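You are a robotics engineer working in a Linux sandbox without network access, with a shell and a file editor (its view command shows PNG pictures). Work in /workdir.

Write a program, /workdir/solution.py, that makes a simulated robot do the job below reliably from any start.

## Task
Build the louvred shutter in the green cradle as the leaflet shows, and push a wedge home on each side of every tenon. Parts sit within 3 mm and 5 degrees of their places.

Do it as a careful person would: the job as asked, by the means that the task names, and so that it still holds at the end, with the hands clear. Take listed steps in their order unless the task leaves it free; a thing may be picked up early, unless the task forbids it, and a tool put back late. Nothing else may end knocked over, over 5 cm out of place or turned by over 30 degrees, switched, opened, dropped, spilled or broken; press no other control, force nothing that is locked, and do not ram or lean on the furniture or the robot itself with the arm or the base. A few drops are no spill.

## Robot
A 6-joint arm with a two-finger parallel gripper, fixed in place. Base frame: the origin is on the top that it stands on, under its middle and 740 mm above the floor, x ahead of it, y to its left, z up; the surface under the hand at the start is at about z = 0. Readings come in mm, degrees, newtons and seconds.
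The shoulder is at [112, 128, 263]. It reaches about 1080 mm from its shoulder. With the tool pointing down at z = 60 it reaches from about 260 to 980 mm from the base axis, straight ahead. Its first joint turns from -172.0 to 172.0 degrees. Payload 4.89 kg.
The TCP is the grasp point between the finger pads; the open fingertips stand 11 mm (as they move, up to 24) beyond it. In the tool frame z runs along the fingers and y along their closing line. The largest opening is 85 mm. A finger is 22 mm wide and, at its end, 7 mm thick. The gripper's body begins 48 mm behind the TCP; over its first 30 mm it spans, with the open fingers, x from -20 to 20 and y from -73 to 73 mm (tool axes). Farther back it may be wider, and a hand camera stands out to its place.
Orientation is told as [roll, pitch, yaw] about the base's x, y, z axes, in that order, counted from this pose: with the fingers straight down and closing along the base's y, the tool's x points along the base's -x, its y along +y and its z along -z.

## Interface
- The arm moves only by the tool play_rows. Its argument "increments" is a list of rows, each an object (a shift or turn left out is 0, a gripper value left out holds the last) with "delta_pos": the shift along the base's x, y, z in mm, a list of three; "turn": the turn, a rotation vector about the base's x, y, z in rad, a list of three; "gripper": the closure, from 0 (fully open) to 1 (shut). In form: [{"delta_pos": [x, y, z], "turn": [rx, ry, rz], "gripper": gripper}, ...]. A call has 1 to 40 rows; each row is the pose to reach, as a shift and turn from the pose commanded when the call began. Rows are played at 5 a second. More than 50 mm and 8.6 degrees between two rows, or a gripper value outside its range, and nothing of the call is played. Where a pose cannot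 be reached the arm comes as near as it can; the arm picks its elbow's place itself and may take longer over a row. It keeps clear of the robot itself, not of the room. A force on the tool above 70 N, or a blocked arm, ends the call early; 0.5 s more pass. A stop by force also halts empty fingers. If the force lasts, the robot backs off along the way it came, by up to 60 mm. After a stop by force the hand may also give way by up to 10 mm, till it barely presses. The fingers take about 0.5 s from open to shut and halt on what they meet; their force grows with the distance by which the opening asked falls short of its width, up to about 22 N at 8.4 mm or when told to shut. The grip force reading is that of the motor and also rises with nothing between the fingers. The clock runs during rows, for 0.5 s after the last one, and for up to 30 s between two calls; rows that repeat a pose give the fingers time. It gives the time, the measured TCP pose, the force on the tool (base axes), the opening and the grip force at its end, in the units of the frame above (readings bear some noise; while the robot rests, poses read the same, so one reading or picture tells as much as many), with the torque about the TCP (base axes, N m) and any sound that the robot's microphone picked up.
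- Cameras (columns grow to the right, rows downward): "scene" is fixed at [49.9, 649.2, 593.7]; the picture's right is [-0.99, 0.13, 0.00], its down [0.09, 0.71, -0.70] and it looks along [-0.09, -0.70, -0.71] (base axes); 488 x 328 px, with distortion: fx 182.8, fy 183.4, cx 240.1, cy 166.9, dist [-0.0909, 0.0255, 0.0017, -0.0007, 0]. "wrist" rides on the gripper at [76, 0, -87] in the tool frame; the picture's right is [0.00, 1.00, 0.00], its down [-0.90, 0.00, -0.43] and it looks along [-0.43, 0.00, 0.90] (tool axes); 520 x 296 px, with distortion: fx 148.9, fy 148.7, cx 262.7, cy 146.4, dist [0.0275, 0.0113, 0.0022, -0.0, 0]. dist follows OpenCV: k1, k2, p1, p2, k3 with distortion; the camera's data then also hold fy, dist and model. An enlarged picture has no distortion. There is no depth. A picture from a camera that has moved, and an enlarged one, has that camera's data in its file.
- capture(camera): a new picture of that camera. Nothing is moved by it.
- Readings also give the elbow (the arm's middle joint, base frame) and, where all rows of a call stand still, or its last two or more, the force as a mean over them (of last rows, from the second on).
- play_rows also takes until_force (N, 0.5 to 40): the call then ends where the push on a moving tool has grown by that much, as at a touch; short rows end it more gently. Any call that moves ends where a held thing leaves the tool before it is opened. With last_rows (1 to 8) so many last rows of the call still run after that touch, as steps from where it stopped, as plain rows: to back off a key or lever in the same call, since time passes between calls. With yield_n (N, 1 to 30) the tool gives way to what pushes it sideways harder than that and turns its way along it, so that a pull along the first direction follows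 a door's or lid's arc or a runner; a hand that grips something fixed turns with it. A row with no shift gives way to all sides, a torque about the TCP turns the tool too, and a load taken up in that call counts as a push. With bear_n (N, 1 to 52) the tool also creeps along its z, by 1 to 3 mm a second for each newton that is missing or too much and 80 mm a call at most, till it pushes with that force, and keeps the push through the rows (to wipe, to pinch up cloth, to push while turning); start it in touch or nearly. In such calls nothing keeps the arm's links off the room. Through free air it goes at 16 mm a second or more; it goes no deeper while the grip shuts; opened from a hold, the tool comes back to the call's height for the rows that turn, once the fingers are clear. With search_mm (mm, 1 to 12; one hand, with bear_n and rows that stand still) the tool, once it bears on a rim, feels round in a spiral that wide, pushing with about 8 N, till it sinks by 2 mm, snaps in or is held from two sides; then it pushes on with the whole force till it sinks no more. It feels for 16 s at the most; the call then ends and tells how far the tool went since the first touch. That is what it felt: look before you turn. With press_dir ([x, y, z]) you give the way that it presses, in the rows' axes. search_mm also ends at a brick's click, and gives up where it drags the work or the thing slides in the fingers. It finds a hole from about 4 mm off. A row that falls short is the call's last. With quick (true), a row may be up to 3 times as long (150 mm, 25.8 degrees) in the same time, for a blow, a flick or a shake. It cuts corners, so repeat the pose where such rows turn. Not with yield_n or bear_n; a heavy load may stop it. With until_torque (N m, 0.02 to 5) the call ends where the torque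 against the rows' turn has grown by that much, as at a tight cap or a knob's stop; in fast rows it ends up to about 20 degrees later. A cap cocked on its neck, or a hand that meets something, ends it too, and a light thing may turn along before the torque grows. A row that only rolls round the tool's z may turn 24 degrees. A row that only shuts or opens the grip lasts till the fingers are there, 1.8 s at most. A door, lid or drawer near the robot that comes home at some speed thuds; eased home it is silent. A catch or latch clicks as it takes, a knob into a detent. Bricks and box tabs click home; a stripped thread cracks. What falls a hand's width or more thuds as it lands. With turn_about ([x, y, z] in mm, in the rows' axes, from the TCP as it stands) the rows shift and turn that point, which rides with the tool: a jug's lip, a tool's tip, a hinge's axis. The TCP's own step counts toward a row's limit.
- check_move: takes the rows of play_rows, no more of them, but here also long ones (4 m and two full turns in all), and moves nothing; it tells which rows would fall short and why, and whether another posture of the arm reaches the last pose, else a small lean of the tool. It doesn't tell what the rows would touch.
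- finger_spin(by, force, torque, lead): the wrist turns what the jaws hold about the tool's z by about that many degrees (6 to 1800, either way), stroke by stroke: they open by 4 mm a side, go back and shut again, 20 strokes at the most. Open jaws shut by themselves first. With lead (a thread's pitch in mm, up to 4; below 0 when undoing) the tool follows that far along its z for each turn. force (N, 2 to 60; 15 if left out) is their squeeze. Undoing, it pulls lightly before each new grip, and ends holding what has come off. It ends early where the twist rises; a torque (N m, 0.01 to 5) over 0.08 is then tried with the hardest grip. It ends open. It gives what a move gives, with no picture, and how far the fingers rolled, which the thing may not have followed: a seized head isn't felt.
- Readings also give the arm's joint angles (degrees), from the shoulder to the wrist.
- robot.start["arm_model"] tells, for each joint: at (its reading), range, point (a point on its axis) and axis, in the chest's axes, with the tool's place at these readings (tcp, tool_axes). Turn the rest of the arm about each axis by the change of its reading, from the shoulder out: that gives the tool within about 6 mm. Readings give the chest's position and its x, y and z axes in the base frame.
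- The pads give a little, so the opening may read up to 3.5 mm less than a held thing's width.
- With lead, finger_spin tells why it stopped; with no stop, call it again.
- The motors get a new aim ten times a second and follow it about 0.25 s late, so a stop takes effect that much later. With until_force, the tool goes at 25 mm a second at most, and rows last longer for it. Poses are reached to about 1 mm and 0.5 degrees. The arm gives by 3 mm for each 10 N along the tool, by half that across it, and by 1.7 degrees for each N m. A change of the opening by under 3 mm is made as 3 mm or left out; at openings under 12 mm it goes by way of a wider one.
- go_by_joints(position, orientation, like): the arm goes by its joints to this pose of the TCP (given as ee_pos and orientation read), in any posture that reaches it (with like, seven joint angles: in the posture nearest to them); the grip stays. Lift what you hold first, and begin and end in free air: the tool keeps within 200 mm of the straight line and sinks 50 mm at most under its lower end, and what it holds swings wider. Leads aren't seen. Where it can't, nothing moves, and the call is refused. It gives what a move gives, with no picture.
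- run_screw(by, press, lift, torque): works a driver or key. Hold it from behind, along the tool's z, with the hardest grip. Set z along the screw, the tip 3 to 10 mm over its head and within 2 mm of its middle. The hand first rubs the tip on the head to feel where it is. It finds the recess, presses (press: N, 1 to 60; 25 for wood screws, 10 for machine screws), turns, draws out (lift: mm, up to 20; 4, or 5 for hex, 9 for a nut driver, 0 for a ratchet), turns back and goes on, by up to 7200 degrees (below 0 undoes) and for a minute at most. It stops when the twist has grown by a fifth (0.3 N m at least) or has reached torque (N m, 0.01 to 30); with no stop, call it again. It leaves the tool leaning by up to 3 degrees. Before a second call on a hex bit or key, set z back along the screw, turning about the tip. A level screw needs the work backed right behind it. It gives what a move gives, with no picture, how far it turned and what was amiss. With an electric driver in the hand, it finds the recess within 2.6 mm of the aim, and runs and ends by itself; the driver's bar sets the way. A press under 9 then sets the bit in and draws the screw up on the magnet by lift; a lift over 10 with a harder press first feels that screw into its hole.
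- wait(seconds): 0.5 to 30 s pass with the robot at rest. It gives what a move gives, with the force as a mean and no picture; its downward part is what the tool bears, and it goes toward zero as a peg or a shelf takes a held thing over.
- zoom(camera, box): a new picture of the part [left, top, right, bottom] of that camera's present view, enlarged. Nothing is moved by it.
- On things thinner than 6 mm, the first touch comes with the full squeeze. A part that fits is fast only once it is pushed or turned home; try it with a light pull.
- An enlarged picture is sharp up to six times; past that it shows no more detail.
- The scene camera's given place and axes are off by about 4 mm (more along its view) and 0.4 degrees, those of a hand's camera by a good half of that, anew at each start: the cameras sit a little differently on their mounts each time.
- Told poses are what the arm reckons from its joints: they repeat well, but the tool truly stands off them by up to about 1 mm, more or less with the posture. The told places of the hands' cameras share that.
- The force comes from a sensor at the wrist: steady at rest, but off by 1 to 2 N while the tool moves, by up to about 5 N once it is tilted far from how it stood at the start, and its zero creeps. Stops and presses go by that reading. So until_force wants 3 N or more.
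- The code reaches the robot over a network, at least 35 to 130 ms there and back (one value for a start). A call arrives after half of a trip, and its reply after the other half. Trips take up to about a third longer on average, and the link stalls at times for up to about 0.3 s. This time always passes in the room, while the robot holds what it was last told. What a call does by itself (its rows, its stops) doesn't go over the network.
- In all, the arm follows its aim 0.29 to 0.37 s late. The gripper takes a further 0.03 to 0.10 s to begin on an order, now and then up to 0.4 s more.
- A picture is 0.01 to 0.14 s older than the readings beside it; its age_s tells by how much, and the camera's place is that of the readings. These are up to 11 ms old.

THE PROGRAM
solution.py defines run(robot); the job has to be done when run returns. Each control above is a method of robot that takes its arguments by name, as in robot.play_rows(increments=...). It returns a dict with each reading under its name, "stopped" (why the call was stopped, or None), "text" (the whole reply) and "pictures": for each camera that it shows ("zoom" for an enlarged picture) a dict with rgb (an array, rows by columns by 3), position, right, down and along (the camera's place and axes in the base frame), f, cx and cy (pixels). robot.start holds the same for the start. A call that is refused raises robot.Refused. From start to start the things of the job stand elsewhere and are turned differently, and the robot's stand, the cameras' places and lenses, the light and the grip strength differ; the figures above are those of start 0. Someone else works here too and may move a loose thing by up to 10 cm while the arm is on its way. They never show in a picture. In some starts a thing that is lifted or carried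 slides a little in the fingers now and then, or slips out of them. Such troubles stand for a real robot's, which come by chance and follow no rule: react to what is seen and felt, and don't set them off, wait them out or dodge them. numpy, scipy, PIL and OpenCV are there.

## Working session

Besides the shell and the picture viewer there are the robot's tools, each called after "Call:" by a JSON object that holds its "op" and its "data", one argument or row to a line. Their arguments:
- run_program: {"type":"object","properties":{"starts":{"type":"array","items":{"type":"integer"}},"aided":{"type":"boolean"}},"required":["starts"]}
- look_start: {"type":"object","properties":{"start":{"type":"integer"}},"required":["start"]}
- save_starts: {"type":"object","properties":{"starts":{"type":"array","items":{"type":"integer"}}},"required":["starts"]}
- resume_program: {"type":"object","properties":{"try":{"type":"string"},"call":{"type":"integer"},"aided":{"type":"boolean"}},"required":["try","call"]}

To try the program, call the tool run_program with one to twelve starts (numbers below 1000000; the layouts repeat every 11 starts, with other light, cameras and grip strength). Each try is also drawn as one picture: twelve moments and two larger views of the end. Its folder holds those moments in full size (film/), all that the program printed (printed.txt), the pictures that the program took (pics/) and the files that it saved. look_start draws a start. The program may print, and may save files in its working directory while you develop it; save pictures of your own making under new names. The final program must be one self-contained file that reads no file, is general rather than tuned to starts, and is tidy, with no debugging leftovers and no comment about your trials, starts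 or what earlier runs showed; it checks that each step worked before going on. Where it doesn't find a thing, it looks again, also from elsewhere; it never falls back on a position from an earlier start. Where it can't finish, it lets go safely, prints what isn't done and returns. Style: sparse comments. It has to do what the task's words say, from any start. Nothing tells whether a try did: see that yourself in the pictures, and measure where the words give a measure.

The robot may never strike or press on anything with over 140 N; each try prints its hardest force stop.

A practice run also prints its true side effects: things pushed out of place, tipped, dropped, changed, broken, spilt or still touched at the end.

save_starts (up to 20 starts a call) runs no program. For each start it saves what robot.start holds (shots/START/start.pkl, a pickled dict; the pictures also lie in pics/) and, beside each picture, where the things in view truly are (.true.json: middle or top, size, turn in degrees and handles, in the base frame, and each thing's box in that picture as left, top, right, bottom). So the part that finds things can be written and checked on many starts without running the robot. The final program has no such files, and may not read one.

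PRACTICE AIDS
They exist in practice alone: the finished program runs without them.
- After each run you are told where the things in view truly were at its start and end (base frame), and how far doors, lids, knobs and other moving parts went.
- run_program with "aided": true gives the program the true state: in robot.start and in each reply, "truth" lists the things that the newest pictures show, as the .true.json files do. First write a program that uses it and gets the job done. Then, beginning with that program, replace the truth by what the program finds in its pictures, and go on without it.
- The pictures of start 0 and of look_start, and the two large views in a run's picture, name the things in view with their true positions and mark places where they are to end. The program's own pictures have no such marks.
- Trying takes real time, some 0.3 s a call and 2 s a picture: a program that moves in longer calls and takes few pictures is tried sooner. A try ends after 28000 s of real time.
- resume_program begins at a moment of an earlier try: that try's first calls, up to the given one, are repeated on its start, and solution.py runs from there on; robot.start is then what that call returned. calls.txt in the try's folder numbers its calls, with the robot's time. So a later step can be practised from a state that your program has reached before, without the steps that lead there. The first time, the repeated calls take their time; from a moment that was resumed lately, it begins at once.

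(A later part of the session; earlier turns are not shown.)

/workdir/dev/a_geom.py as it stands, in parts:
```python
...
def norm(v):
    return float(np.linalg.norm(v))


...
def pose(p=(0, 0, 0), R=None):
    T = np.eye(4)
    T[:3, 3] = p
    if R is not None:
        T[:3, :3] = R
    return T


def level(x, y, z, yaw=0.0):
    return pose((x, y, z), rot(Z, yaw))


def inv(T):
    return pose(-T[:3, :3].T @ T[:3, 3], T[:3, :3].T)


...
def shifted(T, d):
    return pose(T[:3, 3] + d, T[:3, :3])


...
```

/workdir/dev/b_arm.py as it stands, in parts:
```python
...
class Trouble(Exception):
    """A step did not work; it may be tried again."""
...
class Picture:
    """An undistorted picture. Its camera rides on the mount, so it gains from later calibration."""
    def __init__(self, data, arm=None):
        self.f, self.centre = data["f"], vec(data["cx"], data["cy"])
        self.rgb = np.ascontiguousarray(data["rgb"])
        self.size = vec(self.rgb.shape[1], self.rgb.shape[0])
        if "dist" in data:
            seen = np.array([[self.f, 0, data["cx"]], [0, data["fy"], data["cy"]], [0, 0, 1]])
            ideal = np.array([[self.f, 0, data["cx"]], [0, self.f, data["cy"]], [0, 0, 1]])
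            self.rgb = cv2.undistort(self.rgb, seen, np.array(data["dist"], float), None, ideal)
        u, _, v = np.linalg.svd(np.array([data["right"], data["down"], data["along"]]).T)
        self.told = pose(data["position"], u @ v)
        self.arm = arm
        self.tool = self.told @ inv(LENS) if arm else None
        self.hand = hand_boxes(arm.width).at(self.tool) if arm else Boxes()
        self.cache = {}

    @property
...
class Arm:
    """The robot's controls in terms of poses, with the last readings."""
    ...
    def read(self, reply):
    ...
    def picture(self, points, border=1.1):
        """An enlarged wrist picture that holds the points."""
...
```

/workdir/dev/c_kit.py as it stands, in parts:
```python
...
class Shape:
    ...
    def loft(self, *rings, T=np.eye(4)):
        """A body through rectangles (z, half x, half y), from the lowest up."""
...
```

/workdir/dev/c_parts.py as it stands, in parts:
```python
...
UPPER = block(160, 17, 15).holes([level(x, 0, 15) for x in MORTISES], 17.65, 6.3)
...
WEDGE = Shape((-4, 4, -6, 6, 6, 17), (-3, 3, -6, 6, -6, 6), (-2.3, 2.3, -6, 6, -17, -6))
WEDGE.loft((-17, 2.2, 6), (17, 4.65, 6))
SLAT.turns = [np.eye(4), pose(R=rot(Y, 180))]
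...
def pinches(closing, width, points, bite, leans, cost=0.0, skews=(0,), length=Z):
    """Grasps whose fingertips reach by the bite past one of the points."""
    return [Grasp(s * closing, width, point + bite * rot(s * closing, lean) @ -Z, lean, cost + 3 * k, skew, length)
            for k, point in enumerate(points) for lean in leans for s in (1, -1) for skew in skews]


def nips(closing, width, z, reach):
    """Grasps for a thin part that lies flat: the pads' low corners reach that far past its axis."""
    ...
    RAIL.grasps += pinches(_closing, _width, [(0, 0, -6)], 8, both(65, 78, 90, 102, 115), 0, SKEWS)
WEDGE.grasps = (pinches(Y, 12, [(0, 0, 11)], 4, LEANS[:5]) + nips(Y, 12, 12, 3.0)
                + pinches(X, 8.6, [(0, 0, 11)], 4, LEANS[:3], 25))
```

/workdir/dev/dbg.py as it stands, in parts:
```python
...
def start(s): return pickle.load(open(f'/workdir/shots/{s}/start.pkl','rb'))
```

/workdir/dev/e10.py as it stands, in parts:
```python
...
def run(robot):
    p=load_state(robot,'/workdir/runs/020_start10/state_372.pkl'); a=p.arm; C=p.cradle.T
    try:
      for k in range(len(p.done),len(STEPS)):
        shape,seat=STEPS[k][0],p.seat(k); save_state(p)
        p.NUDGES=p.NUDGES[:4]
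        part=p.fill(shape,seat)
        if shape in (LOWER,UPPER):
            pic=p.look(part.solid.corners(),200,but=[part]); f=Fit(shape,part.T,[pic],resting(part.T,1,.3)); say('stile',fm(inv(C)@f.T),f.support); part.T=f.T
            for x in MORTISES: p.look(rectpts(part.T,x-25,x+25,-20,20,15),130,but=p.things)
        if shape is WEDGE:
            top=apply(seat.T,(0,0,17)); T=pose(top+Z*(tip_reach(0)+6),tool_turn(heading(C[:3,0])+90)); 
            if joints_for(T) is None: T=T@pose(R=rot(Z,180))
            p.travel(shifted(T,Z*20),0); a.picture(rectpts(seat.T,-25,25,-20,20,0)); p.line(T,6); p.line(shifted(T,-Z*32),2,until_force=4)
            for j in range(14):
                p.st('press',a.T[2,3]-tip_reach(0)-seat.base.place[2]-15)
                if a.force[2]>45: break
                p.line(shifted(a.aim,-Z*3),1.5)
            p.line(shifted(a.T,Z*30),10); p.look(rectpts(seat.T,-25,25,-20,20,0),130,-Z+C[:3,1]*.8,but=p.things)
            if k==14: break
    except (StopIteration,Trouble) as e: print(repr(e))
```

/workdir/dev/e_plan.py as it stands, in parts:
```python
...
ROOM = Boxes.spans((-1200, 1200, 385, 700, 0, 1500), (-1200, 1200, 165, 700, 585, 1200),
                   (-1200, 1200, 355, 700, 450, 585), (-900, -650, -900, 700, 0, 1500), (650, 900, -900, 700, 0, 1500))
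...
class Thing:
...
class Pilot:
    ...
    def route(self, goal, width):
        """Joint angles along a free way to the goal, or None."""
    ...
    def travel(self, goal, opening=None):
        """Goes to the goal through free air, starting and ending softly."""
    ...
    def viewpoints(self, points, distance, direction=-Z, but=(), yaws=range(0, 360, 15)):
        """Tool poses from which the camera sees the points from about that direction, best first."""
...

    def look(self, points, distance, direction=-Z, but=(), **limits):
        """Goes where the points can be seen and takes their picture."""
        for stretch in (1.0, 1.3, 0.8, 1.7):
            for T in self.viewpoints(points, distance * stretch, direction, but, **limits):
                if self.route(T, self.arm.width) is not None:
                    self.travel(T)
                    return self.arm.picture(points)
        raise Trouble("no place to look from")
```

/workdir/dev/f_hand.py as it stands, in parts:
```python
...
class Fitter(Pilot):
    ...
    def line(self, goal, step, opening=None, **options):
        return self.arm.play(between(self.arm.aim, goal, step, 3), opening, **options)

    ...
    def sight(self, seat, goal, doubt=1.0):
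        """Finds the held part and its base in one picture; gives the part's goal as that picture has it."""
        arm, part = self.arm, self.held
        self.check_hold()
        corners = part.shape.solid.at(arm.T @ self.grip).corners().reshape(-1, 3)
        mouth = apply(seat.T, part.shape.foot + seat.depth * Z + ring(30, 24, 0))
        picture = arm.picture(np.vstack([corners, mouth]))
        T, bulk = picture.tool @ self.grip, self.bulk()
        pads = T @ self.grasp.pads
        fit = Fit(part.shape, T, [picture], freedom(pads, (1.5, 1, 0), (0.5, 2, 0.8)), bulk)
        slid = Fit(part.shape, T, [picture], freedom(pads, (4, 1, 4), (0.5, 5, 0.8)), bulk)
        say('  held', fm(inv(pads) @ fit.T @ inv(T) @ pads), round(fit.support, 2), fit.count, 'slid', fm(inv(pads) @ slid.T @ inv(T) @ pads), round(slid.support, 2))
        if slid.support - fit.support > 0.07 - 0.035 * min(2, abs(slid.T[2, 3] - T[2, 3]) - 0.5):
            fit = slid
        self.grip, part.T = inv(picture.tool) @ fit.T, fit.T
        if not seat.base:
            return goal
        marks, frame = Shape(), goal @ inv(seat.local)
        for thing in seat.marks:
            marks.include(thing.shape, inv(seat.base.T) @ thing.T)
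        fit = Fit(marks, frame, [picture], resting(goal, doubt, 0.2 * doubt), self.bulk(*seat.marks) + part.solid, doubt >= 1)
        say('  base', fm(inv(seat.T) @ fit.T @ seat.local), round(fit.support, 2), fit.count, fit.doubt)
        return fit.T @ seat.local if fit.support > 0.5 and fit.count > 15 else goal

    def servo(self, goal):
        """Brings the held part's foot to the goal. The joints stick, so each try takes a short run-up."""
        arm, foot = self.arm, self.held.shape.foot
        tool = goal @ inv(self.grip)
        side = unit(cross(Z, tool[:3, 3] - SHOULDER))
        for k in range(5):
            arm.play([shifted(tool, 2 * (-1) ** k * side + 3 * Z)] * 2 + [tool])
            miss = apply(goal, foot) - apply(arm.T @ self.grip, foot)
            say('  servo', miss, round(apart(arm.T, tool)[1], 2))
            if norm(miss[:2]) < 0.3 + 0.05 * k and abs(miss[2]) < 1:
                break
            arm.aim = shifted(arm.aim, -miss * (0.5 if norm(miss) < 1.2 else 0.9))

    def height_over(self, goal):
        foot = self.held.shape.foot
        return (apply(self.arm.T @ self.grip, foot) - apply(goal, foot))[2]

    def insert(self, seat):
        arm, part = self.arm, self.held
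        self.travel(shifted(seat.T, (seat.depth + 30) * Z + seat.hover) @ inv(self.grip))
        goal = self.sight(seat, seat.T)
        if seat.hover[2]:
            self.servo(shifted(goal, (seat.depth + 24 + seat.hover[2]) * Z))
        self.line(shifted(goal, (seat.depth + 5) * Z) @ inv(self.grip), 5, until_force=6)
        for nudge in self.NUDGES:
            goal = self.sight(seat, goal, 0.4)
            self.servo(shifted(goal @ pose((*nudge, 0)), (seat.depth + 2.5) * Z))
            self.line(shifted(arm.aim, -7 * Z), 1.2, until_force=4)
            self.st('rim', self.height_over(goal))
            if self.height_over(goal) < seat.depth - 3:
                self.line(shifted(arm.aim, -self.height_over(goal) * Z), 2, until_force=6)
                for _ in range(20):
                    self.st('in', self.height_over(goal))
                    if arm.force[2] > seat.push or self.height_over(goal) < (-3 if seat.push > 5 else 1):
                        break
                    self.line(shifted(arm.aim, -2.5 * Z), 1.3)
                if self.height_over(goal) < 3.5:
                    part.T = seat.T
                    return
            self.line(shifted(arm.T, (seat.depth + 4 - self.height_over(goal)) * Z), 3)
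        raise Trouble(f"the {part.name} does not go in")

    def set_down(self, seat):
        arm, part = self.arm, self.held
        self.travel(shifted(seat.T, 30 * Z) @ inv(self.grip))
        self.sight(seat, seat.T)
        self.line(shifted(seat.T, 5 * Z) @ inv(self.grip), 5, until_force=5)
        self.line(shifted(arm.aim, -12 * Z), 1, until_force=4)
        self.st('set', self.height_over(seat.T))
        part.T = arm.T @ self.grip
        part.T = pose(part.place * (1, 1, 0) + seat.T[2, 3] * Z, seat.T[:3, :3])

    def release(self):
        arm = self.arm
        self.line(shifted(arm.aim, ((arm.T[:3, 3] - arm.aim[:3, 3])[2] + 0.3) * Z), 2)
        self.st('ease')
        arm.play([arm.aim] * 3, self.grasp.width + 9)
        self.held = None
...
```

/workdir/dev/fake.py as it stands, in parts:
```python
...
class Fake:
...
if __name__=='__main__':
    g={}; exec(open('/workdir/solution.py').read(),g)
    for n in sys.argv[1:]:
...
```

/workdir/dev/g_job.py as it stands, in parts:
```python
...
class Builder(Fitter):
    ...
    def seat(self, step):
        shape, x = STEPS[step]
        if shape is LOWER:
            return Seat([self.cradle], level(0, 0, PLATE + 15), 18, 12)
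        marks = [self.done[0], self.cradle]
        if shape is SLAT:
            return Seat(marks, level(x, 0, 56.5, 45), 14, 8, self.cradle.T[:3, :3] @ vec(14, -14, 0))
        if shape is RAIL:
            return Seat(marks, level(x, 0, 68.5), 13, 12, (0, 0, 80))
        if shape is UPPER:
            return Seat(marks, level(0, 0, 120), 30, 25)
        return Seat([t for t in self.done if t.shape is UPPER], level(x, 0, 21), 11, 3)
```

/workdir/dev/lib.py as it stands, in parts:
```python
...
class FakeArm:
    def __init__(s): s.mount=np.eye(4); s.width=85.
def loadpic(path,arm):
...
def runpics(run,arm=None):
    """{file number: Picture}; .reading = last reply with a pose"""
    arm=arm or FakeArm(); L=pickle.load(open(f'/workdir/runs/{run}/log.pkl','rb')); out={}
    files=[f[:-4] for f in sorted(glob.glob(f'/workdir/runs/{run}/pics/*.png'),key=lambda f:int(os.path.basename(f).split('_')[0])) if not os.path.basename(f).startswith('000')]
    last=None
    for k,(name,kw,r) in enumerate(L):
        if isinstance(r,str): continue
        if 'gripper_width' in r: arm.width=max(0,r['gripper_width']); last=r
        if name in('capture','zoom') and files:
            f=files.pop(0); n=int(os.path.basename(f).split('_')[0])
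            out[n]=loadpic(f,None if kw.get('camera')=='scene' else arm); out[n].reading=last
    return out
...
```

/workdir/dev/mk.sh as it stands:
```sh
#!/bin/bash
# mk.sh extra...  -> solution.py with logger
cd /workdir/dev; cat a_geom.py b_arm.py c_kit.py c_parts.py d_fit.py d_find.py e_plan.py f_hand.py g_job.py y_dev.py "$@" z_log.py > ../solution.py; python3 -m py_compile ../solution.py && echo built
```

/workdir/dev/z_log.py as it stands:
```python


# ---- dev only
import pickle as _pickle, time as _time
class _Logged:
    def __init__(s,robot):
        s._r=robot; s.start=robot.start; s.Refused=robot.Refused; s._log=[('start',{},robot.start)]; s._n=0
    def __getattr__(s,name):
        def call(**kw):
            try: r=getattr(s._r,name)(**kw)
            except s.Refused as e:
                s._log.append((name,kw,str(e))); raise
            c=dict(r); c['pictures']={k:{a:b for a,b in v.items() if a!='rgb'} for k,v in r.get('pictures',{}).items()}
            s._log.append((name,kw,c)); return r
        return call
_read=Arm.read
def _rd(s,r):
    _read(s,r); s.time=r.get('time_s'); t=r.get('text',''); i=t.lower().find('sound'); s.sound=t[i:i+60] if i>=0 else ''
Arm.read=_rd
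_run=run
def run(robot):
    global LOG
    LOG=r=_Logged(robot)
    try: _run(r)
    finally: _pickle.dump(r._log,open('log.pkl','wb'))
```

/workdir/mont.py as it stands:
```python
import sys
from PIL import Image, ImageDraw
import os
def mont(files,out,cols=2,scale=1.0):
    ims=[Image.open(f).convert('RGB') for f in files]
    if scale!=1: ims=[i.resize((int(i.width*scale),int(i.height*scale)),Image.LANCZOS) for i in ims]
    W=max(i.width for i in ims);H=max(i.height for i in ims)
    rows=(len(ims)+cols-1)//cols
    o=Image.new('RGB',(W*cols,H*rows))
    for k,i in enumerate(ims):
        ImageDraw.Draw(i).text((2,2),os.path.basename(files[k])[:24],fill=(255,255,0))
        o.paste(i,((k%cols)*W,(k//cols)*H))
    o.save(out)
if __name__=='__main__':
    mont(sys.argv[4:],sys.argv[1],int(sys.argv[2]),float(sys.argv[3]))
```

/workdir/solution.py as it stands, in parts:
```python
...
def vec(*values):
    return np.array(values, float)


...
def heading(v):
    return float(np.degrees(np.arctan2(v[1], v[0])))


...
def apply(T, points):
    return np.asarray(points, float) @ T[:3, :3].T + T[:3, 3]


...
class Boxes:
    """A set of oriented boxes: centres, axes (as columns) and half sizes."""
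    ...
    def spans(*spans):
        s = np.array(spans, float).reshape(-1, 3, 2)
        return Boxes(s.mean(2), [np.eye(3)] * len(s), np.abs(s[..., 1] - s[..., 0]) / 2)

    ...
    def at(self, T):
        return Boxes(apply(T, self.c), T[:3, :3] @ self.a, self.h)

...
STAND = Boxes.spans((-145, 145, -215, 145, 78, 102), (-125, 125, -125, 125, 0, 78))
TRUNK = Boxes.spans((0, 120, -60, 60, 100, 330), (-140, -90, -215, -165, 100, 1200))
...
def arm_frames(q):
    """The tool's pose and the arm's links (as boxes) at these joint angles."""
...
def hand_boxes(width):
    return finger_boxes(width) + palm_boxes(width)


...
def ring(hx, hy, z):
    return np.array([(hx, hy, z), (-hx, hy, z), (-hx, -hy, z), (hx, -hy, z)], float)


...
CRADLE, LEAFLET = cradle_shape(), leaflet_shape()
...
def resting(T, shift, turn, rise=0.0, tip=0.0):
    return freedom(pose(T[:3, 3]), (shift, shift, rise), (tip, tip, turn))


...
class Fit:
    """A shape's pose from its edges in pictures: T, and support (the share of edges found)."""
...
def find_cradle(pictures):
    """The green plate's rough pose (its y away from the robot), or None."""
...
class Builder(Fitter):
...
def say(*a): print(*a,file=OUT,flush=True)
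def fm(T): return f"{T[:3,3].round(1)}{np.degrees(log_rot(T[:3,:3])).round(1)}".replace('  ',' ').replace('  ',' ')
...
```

View /workdir/pics/m.png

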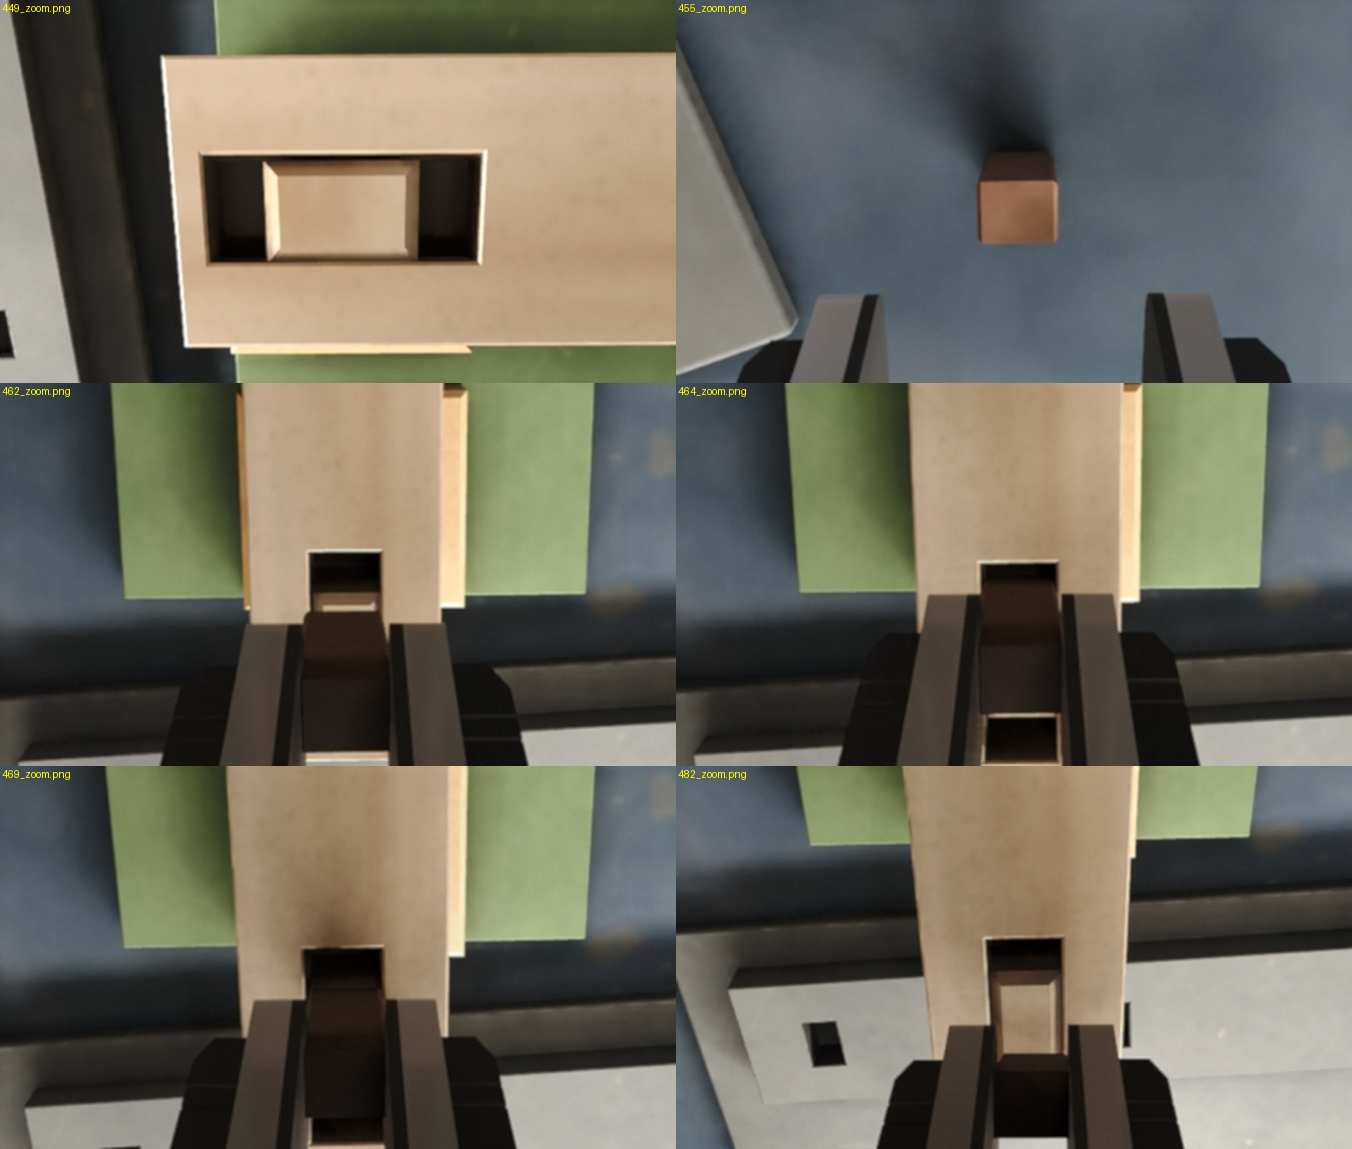

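```bash
cd /workdir/dev && ls ../runs/021_start10/*.pkl && sed -n '402,407p' ../runs/021_start10/calls.txt && python3 - <<'E'
s=open('f_hand.py').read()
s=s.replace("        if slid.support - fit.support > 0.07","        if part.shape is not WEDGE and slid.support - fit.support > 0.07")
i=s.index('    def insert('); j=s.index('    def set_down(')
s=s[:i]+'''    def insert(self, seat):
        """Lines the held part up by sight and lowers it by feel; where it meets the rim, it tries anew."""
        arm, part = self.arm, self.held
        hover = shifted(seat.T, (seat.depth + 30) * Z + seat.hover)
        self.travel(hover @ inv(self.grip))
        for k, nudge in enumerate(self.NUDGES):
            if k == 0 or part.shape is WEDGE:
                self.line(hover @ inv(self.grip), 12)
                goal = self.sight(seat, seat.T)
                if seat.hover[2]:
                    self.servo(shifted(goal, (seat.depth + 24 + seat.hover[2]) * Z))
                self.line(shifted(goal, (seat.depth + 6) * Z) @ inv(self.grip), 5, until_force=4)
            if part.shape is not WEDGE:
                goal = self.sight(seat, goal, 0.4)
            if self.height_over(goal) < seat.depth + 8 and not arm.stopped or k:
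                self.servo(shifted(goal @ pose((*nudge, 0)), (seat.depth + 3) * Z))
                self.line(shifted(arm.aim, -9 * Z), 1.2, until_force=4)
            above = self.height_over(goal) - seat.depth
            self.st('rim', above)
            if above < -4 and self.press_in(seat, goal):
                part.T = seat.T
                return
            if -4 < above < 9 and part.shape is not UPPER:
                # The foot stands on the rim, which tells how far the part has slid in the fingers.
                self.grip = self.grip @ pose((0, 0, np.clip(above, -1, 0.5) - above))
            self.line(shifted(arm.T, max(4, seat.depth + 5 - self.height_over(goal)) * Z), 3)
        raise Trouble(f"the {part.name} does not go in")

    def press_in(self, seat, goal):
        arm = self.arm
        self.line(shifted(arm.aim, -self.height_over(goal) * Z), 2, until_force=6)
        self.st('in', self.height_over(goal))
        if not seat.push:
            return True
        for _ in range(16):
            if arm.force[2] > seat.push or self.height_over(goal) < -4:
                break
            self.line(shifted(arm.aim, -np.clip((seat.push - arm.force[2]) / 3, 2, 5) * Z), 1.3)
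            self.st('in', self.height_over(goal))
        return self.height_over(goal) < 4.5

'''+s[j:]
s=s.replace('''            if norm(miss[:2]) < 0.3 + 0.05 * k and abs(miss[2]) < 1:''','''            if norm(miss[:2]) < 0.3 + 0.05 * k and abs(miss[2]) < 1 or arm.force[2] > 3.5:''')
open('f_hand.py','w').write(s)
s=open('g_job.py').read()
s=s.replace("level(x, 0, 21), 11, 3)","level(x, 0, 21), 11)")
open('g_job.py','w').write(s)
s=open('c_parts.py').read()
s=s.replace("WEDGE.loft((-17, 2.2, 6), (17, 4.65, 6))","WEDGE.loft((-17, 2.2, 5.8), (17, 4.65, 5.8))").replace("pinches(Y, 12, [","pinches(Y, 11.6, [").replace("nips(Y, 12, 12,","nips(Y, 11.6, 12,")
open('c_parts.py','w').write(s)
E
```

```text
../runs/021_start10/log.pkl
../runs/021_start10/state_373.pkl
../runs/021_start10/state_405.pkl
402 590.5 s play_rows
403 590.5 s zoom
404 592.3 s play_rows
405 592.4 s zoom
406 595.8 s play_rows
407 595.9 s zoom
```

```bash
cd /workdir/dev && sed -i 's#020_start10/state_372#021_start10/state_405#; s/if k==14: break/if k==15: break/' e10.py && ./mk.sh e10.py
```

```text
built
```

Call:
{"op": "resume_program", "data": {
  "try": "021_start10",
  "call": 405
}}

```text
start 10: the program ran to its end; ended at 751 s after 108 calls; force stops 0; side effects: none; picture: runs/022_start10/film.png
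truly, at the start (base frame, mm): lower stile middle [823.0, 377.0, 23.0], turned -42.0 degrees; upper stile middle [872.0, 432.0, 23.0], turned -42.0 degrees; tenoned rail middle [679.0, 382.0, 76.0], turned -132.0 degrees; tenoned rail middle [761.0, 308.0, 76.0], turned -132.0 degrees; tenoned rail middle [843.0, 235.0, 76.0], turned -132.0 degrees; oak slat middle [336.0, 25.0, 64.0], turned -135.0 degrees; oak slat middle [288.0, -23.0, 64.0], turned -135.0 degrees; oak slat middle [392.0, -32.0, 64.0], turned -135.0 degrees; oak slat middle [344.0, -80.0, 64.0], turned -135.0 degrees; oak slat middle [449.0, -88.0, 64.0], turned -135.0 degrees; oak slat middle [401.0, -136.0, 64.0], turned -135.0 degrees; oak slat middle [506.0, -145.0, 64.0], turned -135.0 degrees; oak slat middle [457.0, -193.0, 64.0], turned -135.0 degrees; small walnut wedge middle [579.0, -160.0, 3.0], turned 135.0 degrees; small walnut wedge middle [360.0, -166.0, 25.0], turned 120.0 degrees; small walnut wedge middle [359.0, -264.0, 25.0], turned 81.0 degrees
truly, at the end (base frame, mm): lower stile middle [609.0, 113.0, 29.0], turned -135.0 degrees; upper stile middle [609.0, 113.0, 149.0], turned -135.0 degrees; tenoned rail middle [511.0, 16.0, 98.0], turned -136.0 degrees; tenoned rail middle [609.0, 113.0, 98.0], turned -135.0 degrees; tenoned rail middle [707.0, 211.0, 98.0], turned -135.0 degrees; oak slat middle [666.0, 170.0, 86.0], turned 90.0 degrees; oak slat middle [683.0, 187.0, 86.0], turned -90.0 degrees; oak slat middle [534.0, 39.0, 86.0], turned -90.0 degrees; oak slat middle [585.0, 90.0, 86.0], turned -90.0 degrees; oak slat middle [551.0, 56.0, 86.0], turned -90.0 degrees; oak slat middle [649.0, 154.0, 86.0], turned -90.0 degrees; oak slat middle [568.0, 73.0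, 86.0], turned -90.0 degrees; oak slat middle [632.0, 137.0, 86.0], turned -90.0 degrees; small walnut wedge middle [717.0, 220.0, 163.0], turned 45.0 degrees; small walnut wedge middle [697.0, 201.0, 163.0], turned 45.0 degrees; small walnut wedge middle [599.0, 103.0, 163.0], turned -133.0 degrees
```

```bash
cd /workdir/runs/022_start10 && grep -v "ease\|lift\|shut\|down" notes.txt | cut -c1-125 | awk '/== grasp/{n++} n<2 || !/press/' ; ls pics/*.png | tr '\n' ' '; cd /workdir; f=($(ls runs/022_start10/pics/*zoom.png)); n=${#f[@]}; python3 mont.py pics/m.png 2 1.2 ${f[3]} ${f[4]} ${f[8]} ${f[9]}
```

```text
== grasp small walnut wedge [301. 119.  17.] 6.0 12 11.6 [ 1.  0. 15.] to [697. 201. 170.] call 2
pre small walnut wedge [0.5 0.1 0. ][ 0. -0.1 0.4] 0.81 42
  held [-0.1 -0. -0. ][-0.1 0.2 0.4] 0.79 24 slid [ 0.1 0. -0.4][-0.1 0.2 0.3] 0.79
  base [0.2 0.3 0. ][ 0. 0. -0.1] 0.73 24 [0.06 0.06 0.83]
  servo [ 0.32 -0.6  -0.31] 0.1
  servo [-0.08 -0.1  -0.01] 0.1
    rim h=-6.0 t 616 aim-p [-0.2 -0.2 -0. ] F [0.6 0.  0.3] w 11.6  
    in h=0.1 t 618 aim-p [-0.3 -0.2 -0.1] F [0.3 0.6 0.4] w 11.6  
after [-0.9 -0.2 -4.7][-1.9 0.4 0.2] 0.83
    press h=15.4 t 631 aim-p [0. 0. 0.] F [0.3 0.6 1.1] w 0.0 stopped in row 10: the force on the tool 
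    press h=15.2 t 632 aim-p [ 0.3  0.  -2.8] F [0.1 0.4 6.6] w 0.0  
    press h=15.1 t 633 aim-p [ 0.1 -0.1 -5.7] F [-0.2  0.4 12.5] w 0.0  
    press h=15.0 t 634 aim-p [-0.4  0.3 -8.6] F [-1.4  1.3 18.9] w 0.0  
    press h=15.2 t 635 aim-p [ -0.6  -0.1 -11.8] F [-1.6  0.9 22.8] w 0.0  
    press h=14.9 t 636 aim-p [ -1.2  -0.3 -14.5] F [-1.8  1.6 29.1] w 0.0  
    press h=14.8 t 638 aim-p [ -1.3  -0.3 -17.4] F [-2.3  1.9 35.1] w 0.0  
    press h=14.6 t 639 aim-p [ -1.9   0.  -20.2] F [-3.6  1.8 41.4] w 0.0  
    press h=14.5 t 640 aim-p [ -2.3  -0.1 -23.1] F [-5.2  1.  47.4] w 0.0  
== grasp small walnut wedge [291. -93.  25.] 6.0 12 11.6 [ 1.  0. 15.] to [716. 220. 170.] call 37
pre small walnut wedge [ 1.8 0.6 -0. ][0.5 0.1 0.6] 0.64 41
  held [-0.5 -0. 0. ][-0. 0. 0.2] 0.8 25 slid [-0.3 -0. -0.3][-0. 0.1 0.2] 0.8
  base [0.6 0.2 0. ][0. 0. 0.1] 0.71 54 [0.04 0.04 0.75]
  servo [0.59 0.15 0.53] 0.48
  servo [ 0.43  0.21 -0.67] 0.4
  servo [-0.41 -0.85  0.33] 0.48
  servo [ 0.33  0.41 -0.07] 0.4
  servo [0.39 0.35 0.03] 0.48
    rim h=-5.6 t 673 aim-p [ 0.1  0.5 -0.4] F [0.6 0.8 0.3] w 11.6  
    in h=-0.2 t 674 aim-p [ 0.3  0.5 -0.2] F [0.6 0.7 0. ] w 11.6  
after [ 0.4 -0.2 -6.2][-1.2 0.5 0.1] 0.81
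== grasp small walnut wedge [ 282. -211.   17.] 0.0 0 11.6 [ 0.  0. 15.] to [599. 104. 170.] call 76
pre small walnut wedge [0.4 1.1 0. ][0. 0.1 0.4] 0.78 51
  held [ 0.7 -0.4 -0. ][-0.2 0.3 0.5] 0.78 22 slid [ 1.8 -0.2 -1.7][-0.1 1.1 0.5] 0.79
  base [-0.2 0.6 0. ][ 0. 0. -0.] 0.85 61 [0.05 0.05 0.62]
  servo [0.12 0.17 0.28] 0.31
    rim h=-6.3 t 725 aim-p [0.4 0.3 0.3] F [0.  0.8 0.5] w 11.6  
    in h=-0.1 t 726 aim-p [0.2 0.4 0.3] F [-0.1  0.8  0. ] w 11.6  
after [ 1.4 0.8 -7.5][-0.2 0.2 1.1] 0.82
pics/454_zoom.png pics/457_zoom.png pics/466_zoom.png pics/476_zoom.png pics/478_zoom.png pics/492_zoom.png pics/494_zoom.png pics/502_zoom.png pics/516_zoom.png pics/518_zoom.png pics/532_zoom.png pics/535_zoom.png pics/543_zoom.png pics/552_zoom.png pics/554_zoom.png pics/567_zoom.png 
```

View /workdir/pics/m.png

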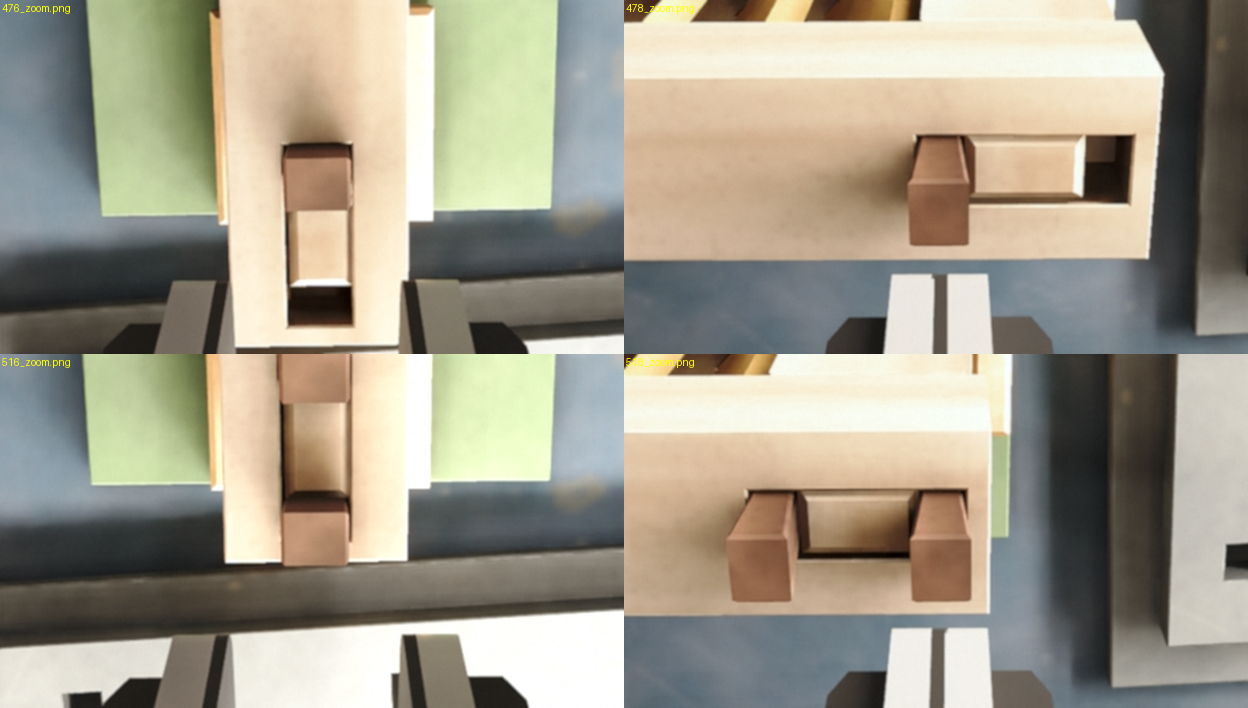

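```bash
cd /workdir/dev && python3 - <<'E'
s=open('b_arm.py').read()
s=s.replace('''        self.hand = hand_boxes(arm.width).at(self.tool) if arm else Boxes()
''','''        self.hand = hand_boxes(arm.width).at(self.tool) if arm else Boxes()
        self.body = arm_frames(arm.q)[1][:2] + STAND + TRUNK if arm else Boxes()
''')
open('b_arm.py','w').write(s)
s=open('lib.py').read()
s=s.replace("s.width=85.","s.width=85.; s.q=np.array([0,0,90,90,90,0.])").replace("arm.width=max(0,r['gripper_width']); last=r","arm.width=max(0,r['gripper_width']); last=r; arm.q=np.array(r['joint angles'])[[0,1,3,4,5,6]]")
s=s.replace("out[n].reading=last","out[n].reading=last; out[n].truth=r.get('truth')")
open('lib.py','w').write(s)
s=open('e_plan.py').read()
i=s.index('    def look(')
s=s[:i]+'''    def face(self, points, distance, direction=-Z, but=(), **limits):
        """Goes where the points can be seen."""
        for stretch in (1.0, 1.3, 0.8, 1.7):
            for T in self.viewpoints(points, distance * stretch, direction, but, **limits):
                if self.route(T, self.arm.width) is not None:
                    return self.travel(T)
        raise Trouble("no place to look from")

    def look(self, points, distance, direction=-Z, but=(), **limits):
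        self.face(points, distance, direction, but, **limits)
        return self.arm.picture(points)

    def scan(self, frame, hx, hy, distance, slants):
        """Pictures of the four quarters of an area, from each of the slants (in the area's axes)."""
        quarters = [apply(frame, np.vstack([ring(hx / 2, hy / 2, z) for z in (0, 50)]) + middle)
                    for middle in ring(hx / 2, hy / 2, 0)]
        pictures = []
        for x, y in slants:
            try:
                self.face(quarters, distance, frame[:3, :3] @ vec(x, y, -1), self.things)
            except Trouble:
                continue
            pictures += [self.arm.picture(points, 1.05) for points in quarters]
        return pictures


'''
open('e_plan.py','w').write(s)
E
cat > e11.py <<'E'
def rectpts(T,x0,x1,y0,y1,z=0): return apply(T,[(x,y,z) for x in (x0,(x0+x1)/2,x1) for y in (y0,(y0+y1)/2,y1)])
def run(robot):
    a=Arm(robot); p=Builder(a)
    C=find_cradle([Picture(robot.start['pictures']['scene']),Picture(robot.start['pictures']['wrist'],a)])
    p.cradle=cr=Thing('cradle',CRADLE,C); p.room=ROOM.at(C); p.things=[cr,Thing('leaflet',LEAFLET,C@level(0,180,0))]
    p.unseen=Boxes.spans((-650,650,-450,400,0,145)).at(C)
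    h=heading(C[:3,0]); plate=rectpts(C,-180,180,-80,80,12)
    pics=[p.look(plate,280,but=p.things,yaws=[h+y]) for y in (90,0,270)]
    f=Fit(CRADLE,C,pics,resting(C,5,1.5),calibrate=True); cr.T=C=f.T; say('cradle',fm(C),f.support,fm(a.mount))
    p.scan(C@level(-380,-20,0),240,280,420,[(0,0),(0,0.6),(-0.6,0)])
    p.scan(C@level(380,-100,0),240,330,420,[(0,0),(0,0.55),(0,-0.55)])
    pickle.dump((C,a.mount),open('cal.pkl','wb'))
E
./mk.sh e11.py; cat > t22.py <<'E'
import sys,time; sys.path.insert(0,'/workdir/dev')
from fake import *
import io,contextlib,os; os.chdir('/tmp/rp')
g={}; exec(open('/workdir/solution.py').read(),g); g['LOG']=None
class F2(g['Fit']):
    def __init__(s,sh,T,*a,**k): s.T=T; s.support=1
g['Fit']=F2
for n in range(11):
    f=Fake(n,g); b=io.StringIO(); t=time.time()
    with contextlib.redirect_stdout(b): g['_run'](f)
    print(n,f.rows,round(time.time()-t,1),[l.split(' ',2)[2].replace('.','').replace('  ',' ').replace('maxz','') for l in b.getvalue().splitlines()][3:])
E
python3 t22.py
```

```text
built
0 133 2.3 ['[ 81 425 344] [ 0 12 -15]  344', '[-123 427 320] [ 0 -0 90]  344', '[180 285 270] [ 0 40 -60]  316', '[ 561 -169 344] [ 0 12 -15]  346', '[ 451 -296 312] [ 16  0 -15]  341', '[648 27 263] [ 0 40 90]  308']
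1 124 1.6 ['[565 150 191] [ 0 12 135]  195', '[805 408 344] [ 0 12 165]  344', '[705 547 270] [ 0 40 165]  334', '[706 334 306] [-16  0 105]  306', '[ 331 -125 358] [ 0  0 -30]  385', '[252 53 324] [0 0 0]  357', '[ 384 -139 327] [ -0 -14 105]  343']
2 131 2.2 ['[ 81 425 345] [ 0 12 -15]  345', '[-123 427 321] [ 0 0 90]  344', '[181 285 270] [ -0 40 -60]  316', '[ 562 -169 345] [ 0 12 -15]  346', '[ 451 -296 312] [ 16  0 -15]  341', '[649 27 263] [-0 40 90]  308']
3 145 2.1 ['[203 368 315] [-2 6 34]  315', '[ 53 459 344] [ -0 12 105]  344', '[-93 412 316] [ -0 12 105]  340', '[221 250 270] [ -0 40 -60]  307', '[ 563 -244 344] [ -0 12 -75]  347', '[ 407 -371 263] [ -0 40 -90]  336', '[677 -68 255] [-1 33 76]  308', '[689 -8 263] [-0 40 90]  263']
4 126 1.6 ['[560 155 192] [ 0 12 135]  195', '[800 412 345] [ 0 12 165]  345', '[699 551 270] [ 0 40 165]  334', '[701 339 306] [-16 -0 105]  306', '[ 326 -121 359] [ 0 -0 -30]  386', '[270 -29 345] [ 0 -0 -30]  358', '[ 379 -135 327] [ 0 -14 105]  350']
5 128 2.3 ['[141 457 302] [ 14 -11 31]  302', '[ 14 419 345] [ 0 12 105]  345', '[-50 401 346] [ 16 12 105]  346', '[181 203 276] [-16 40 -30]  334', '[ 563 -244 345] [ 0 12 -15]  345', '[ 452 -371 312] [ 16 -0 -15]  341', '[650 -48 264] [ 0 40 90]  308']
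6 127 1.7 ['[560 150 192] [ 0 12 135]  195', '[800 408 345] [ 0 12 165]  345', '[699 547 270] [ 0 40 165]  334', '[701 334 306] [-16  0 105]  306', '[ 326 -126 358] [ 0  0 -30]  385', '[246 53 324] [ 0 0 -0]  357', '[ 379 -139 327] [ 0 -14 105]  344']
7 137 2.1 ['[570 154 192] [ -0 12 135]  196', '[810 412 345] [ -0 12 165]  345', '[709 550 271] [ -0 40 165]  335', '[710 338 306] [-16 -0 105]  306', '[ 336 -122 359] [ -0  0 -30]  386', '[202 -11 334] [-16 -14 -30]  363', '[ 322 -202 328] [ 0 -14 165]  360']
8 132 2.2 ['[139 460 301] [ 14 -10 31]  301', '[ 12 423 344] [ 0 12 105]  344', '[-133 377 316] [ 0 12 105]  340', '[182 216 270] [ 0 40 -15]  314', '[ 562 -239 344] [ 0 12 -15]  344', '[ 451 -366 311] [ 16  0 -15]  340', '[649 -43 263] [ 0 40 90]  308']
9 115 1.8 ['[230 344 304] [-2 5 34]  304', '[ 88 424 345] [ -0 12 105]  345', '[-58 377 316] [ -0 12 105]  341', '[208 301 323] [ 16 -14 105]  323', '[ 569 -170 345] [ -0 12 105]  345', '[ 442 -281 312] [-16 -0 105]  340', '[724 -43 263] [-0 40 90]  308']
10 127 1.6 ['[571 150 191] [ -0 12 135]  195', '[811 408 344] [ -0 12 165]  344', '[710 546 270] [ -0 40 165]  334', '[712 334 306] [-16  0 105]  306', '[ 337 -126 358] [ -0  0 -30]  384', '[212  8 330] [-16 -14 -15]  364', '[ 390 -140 327] [ -0 -14 105]  359']
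```

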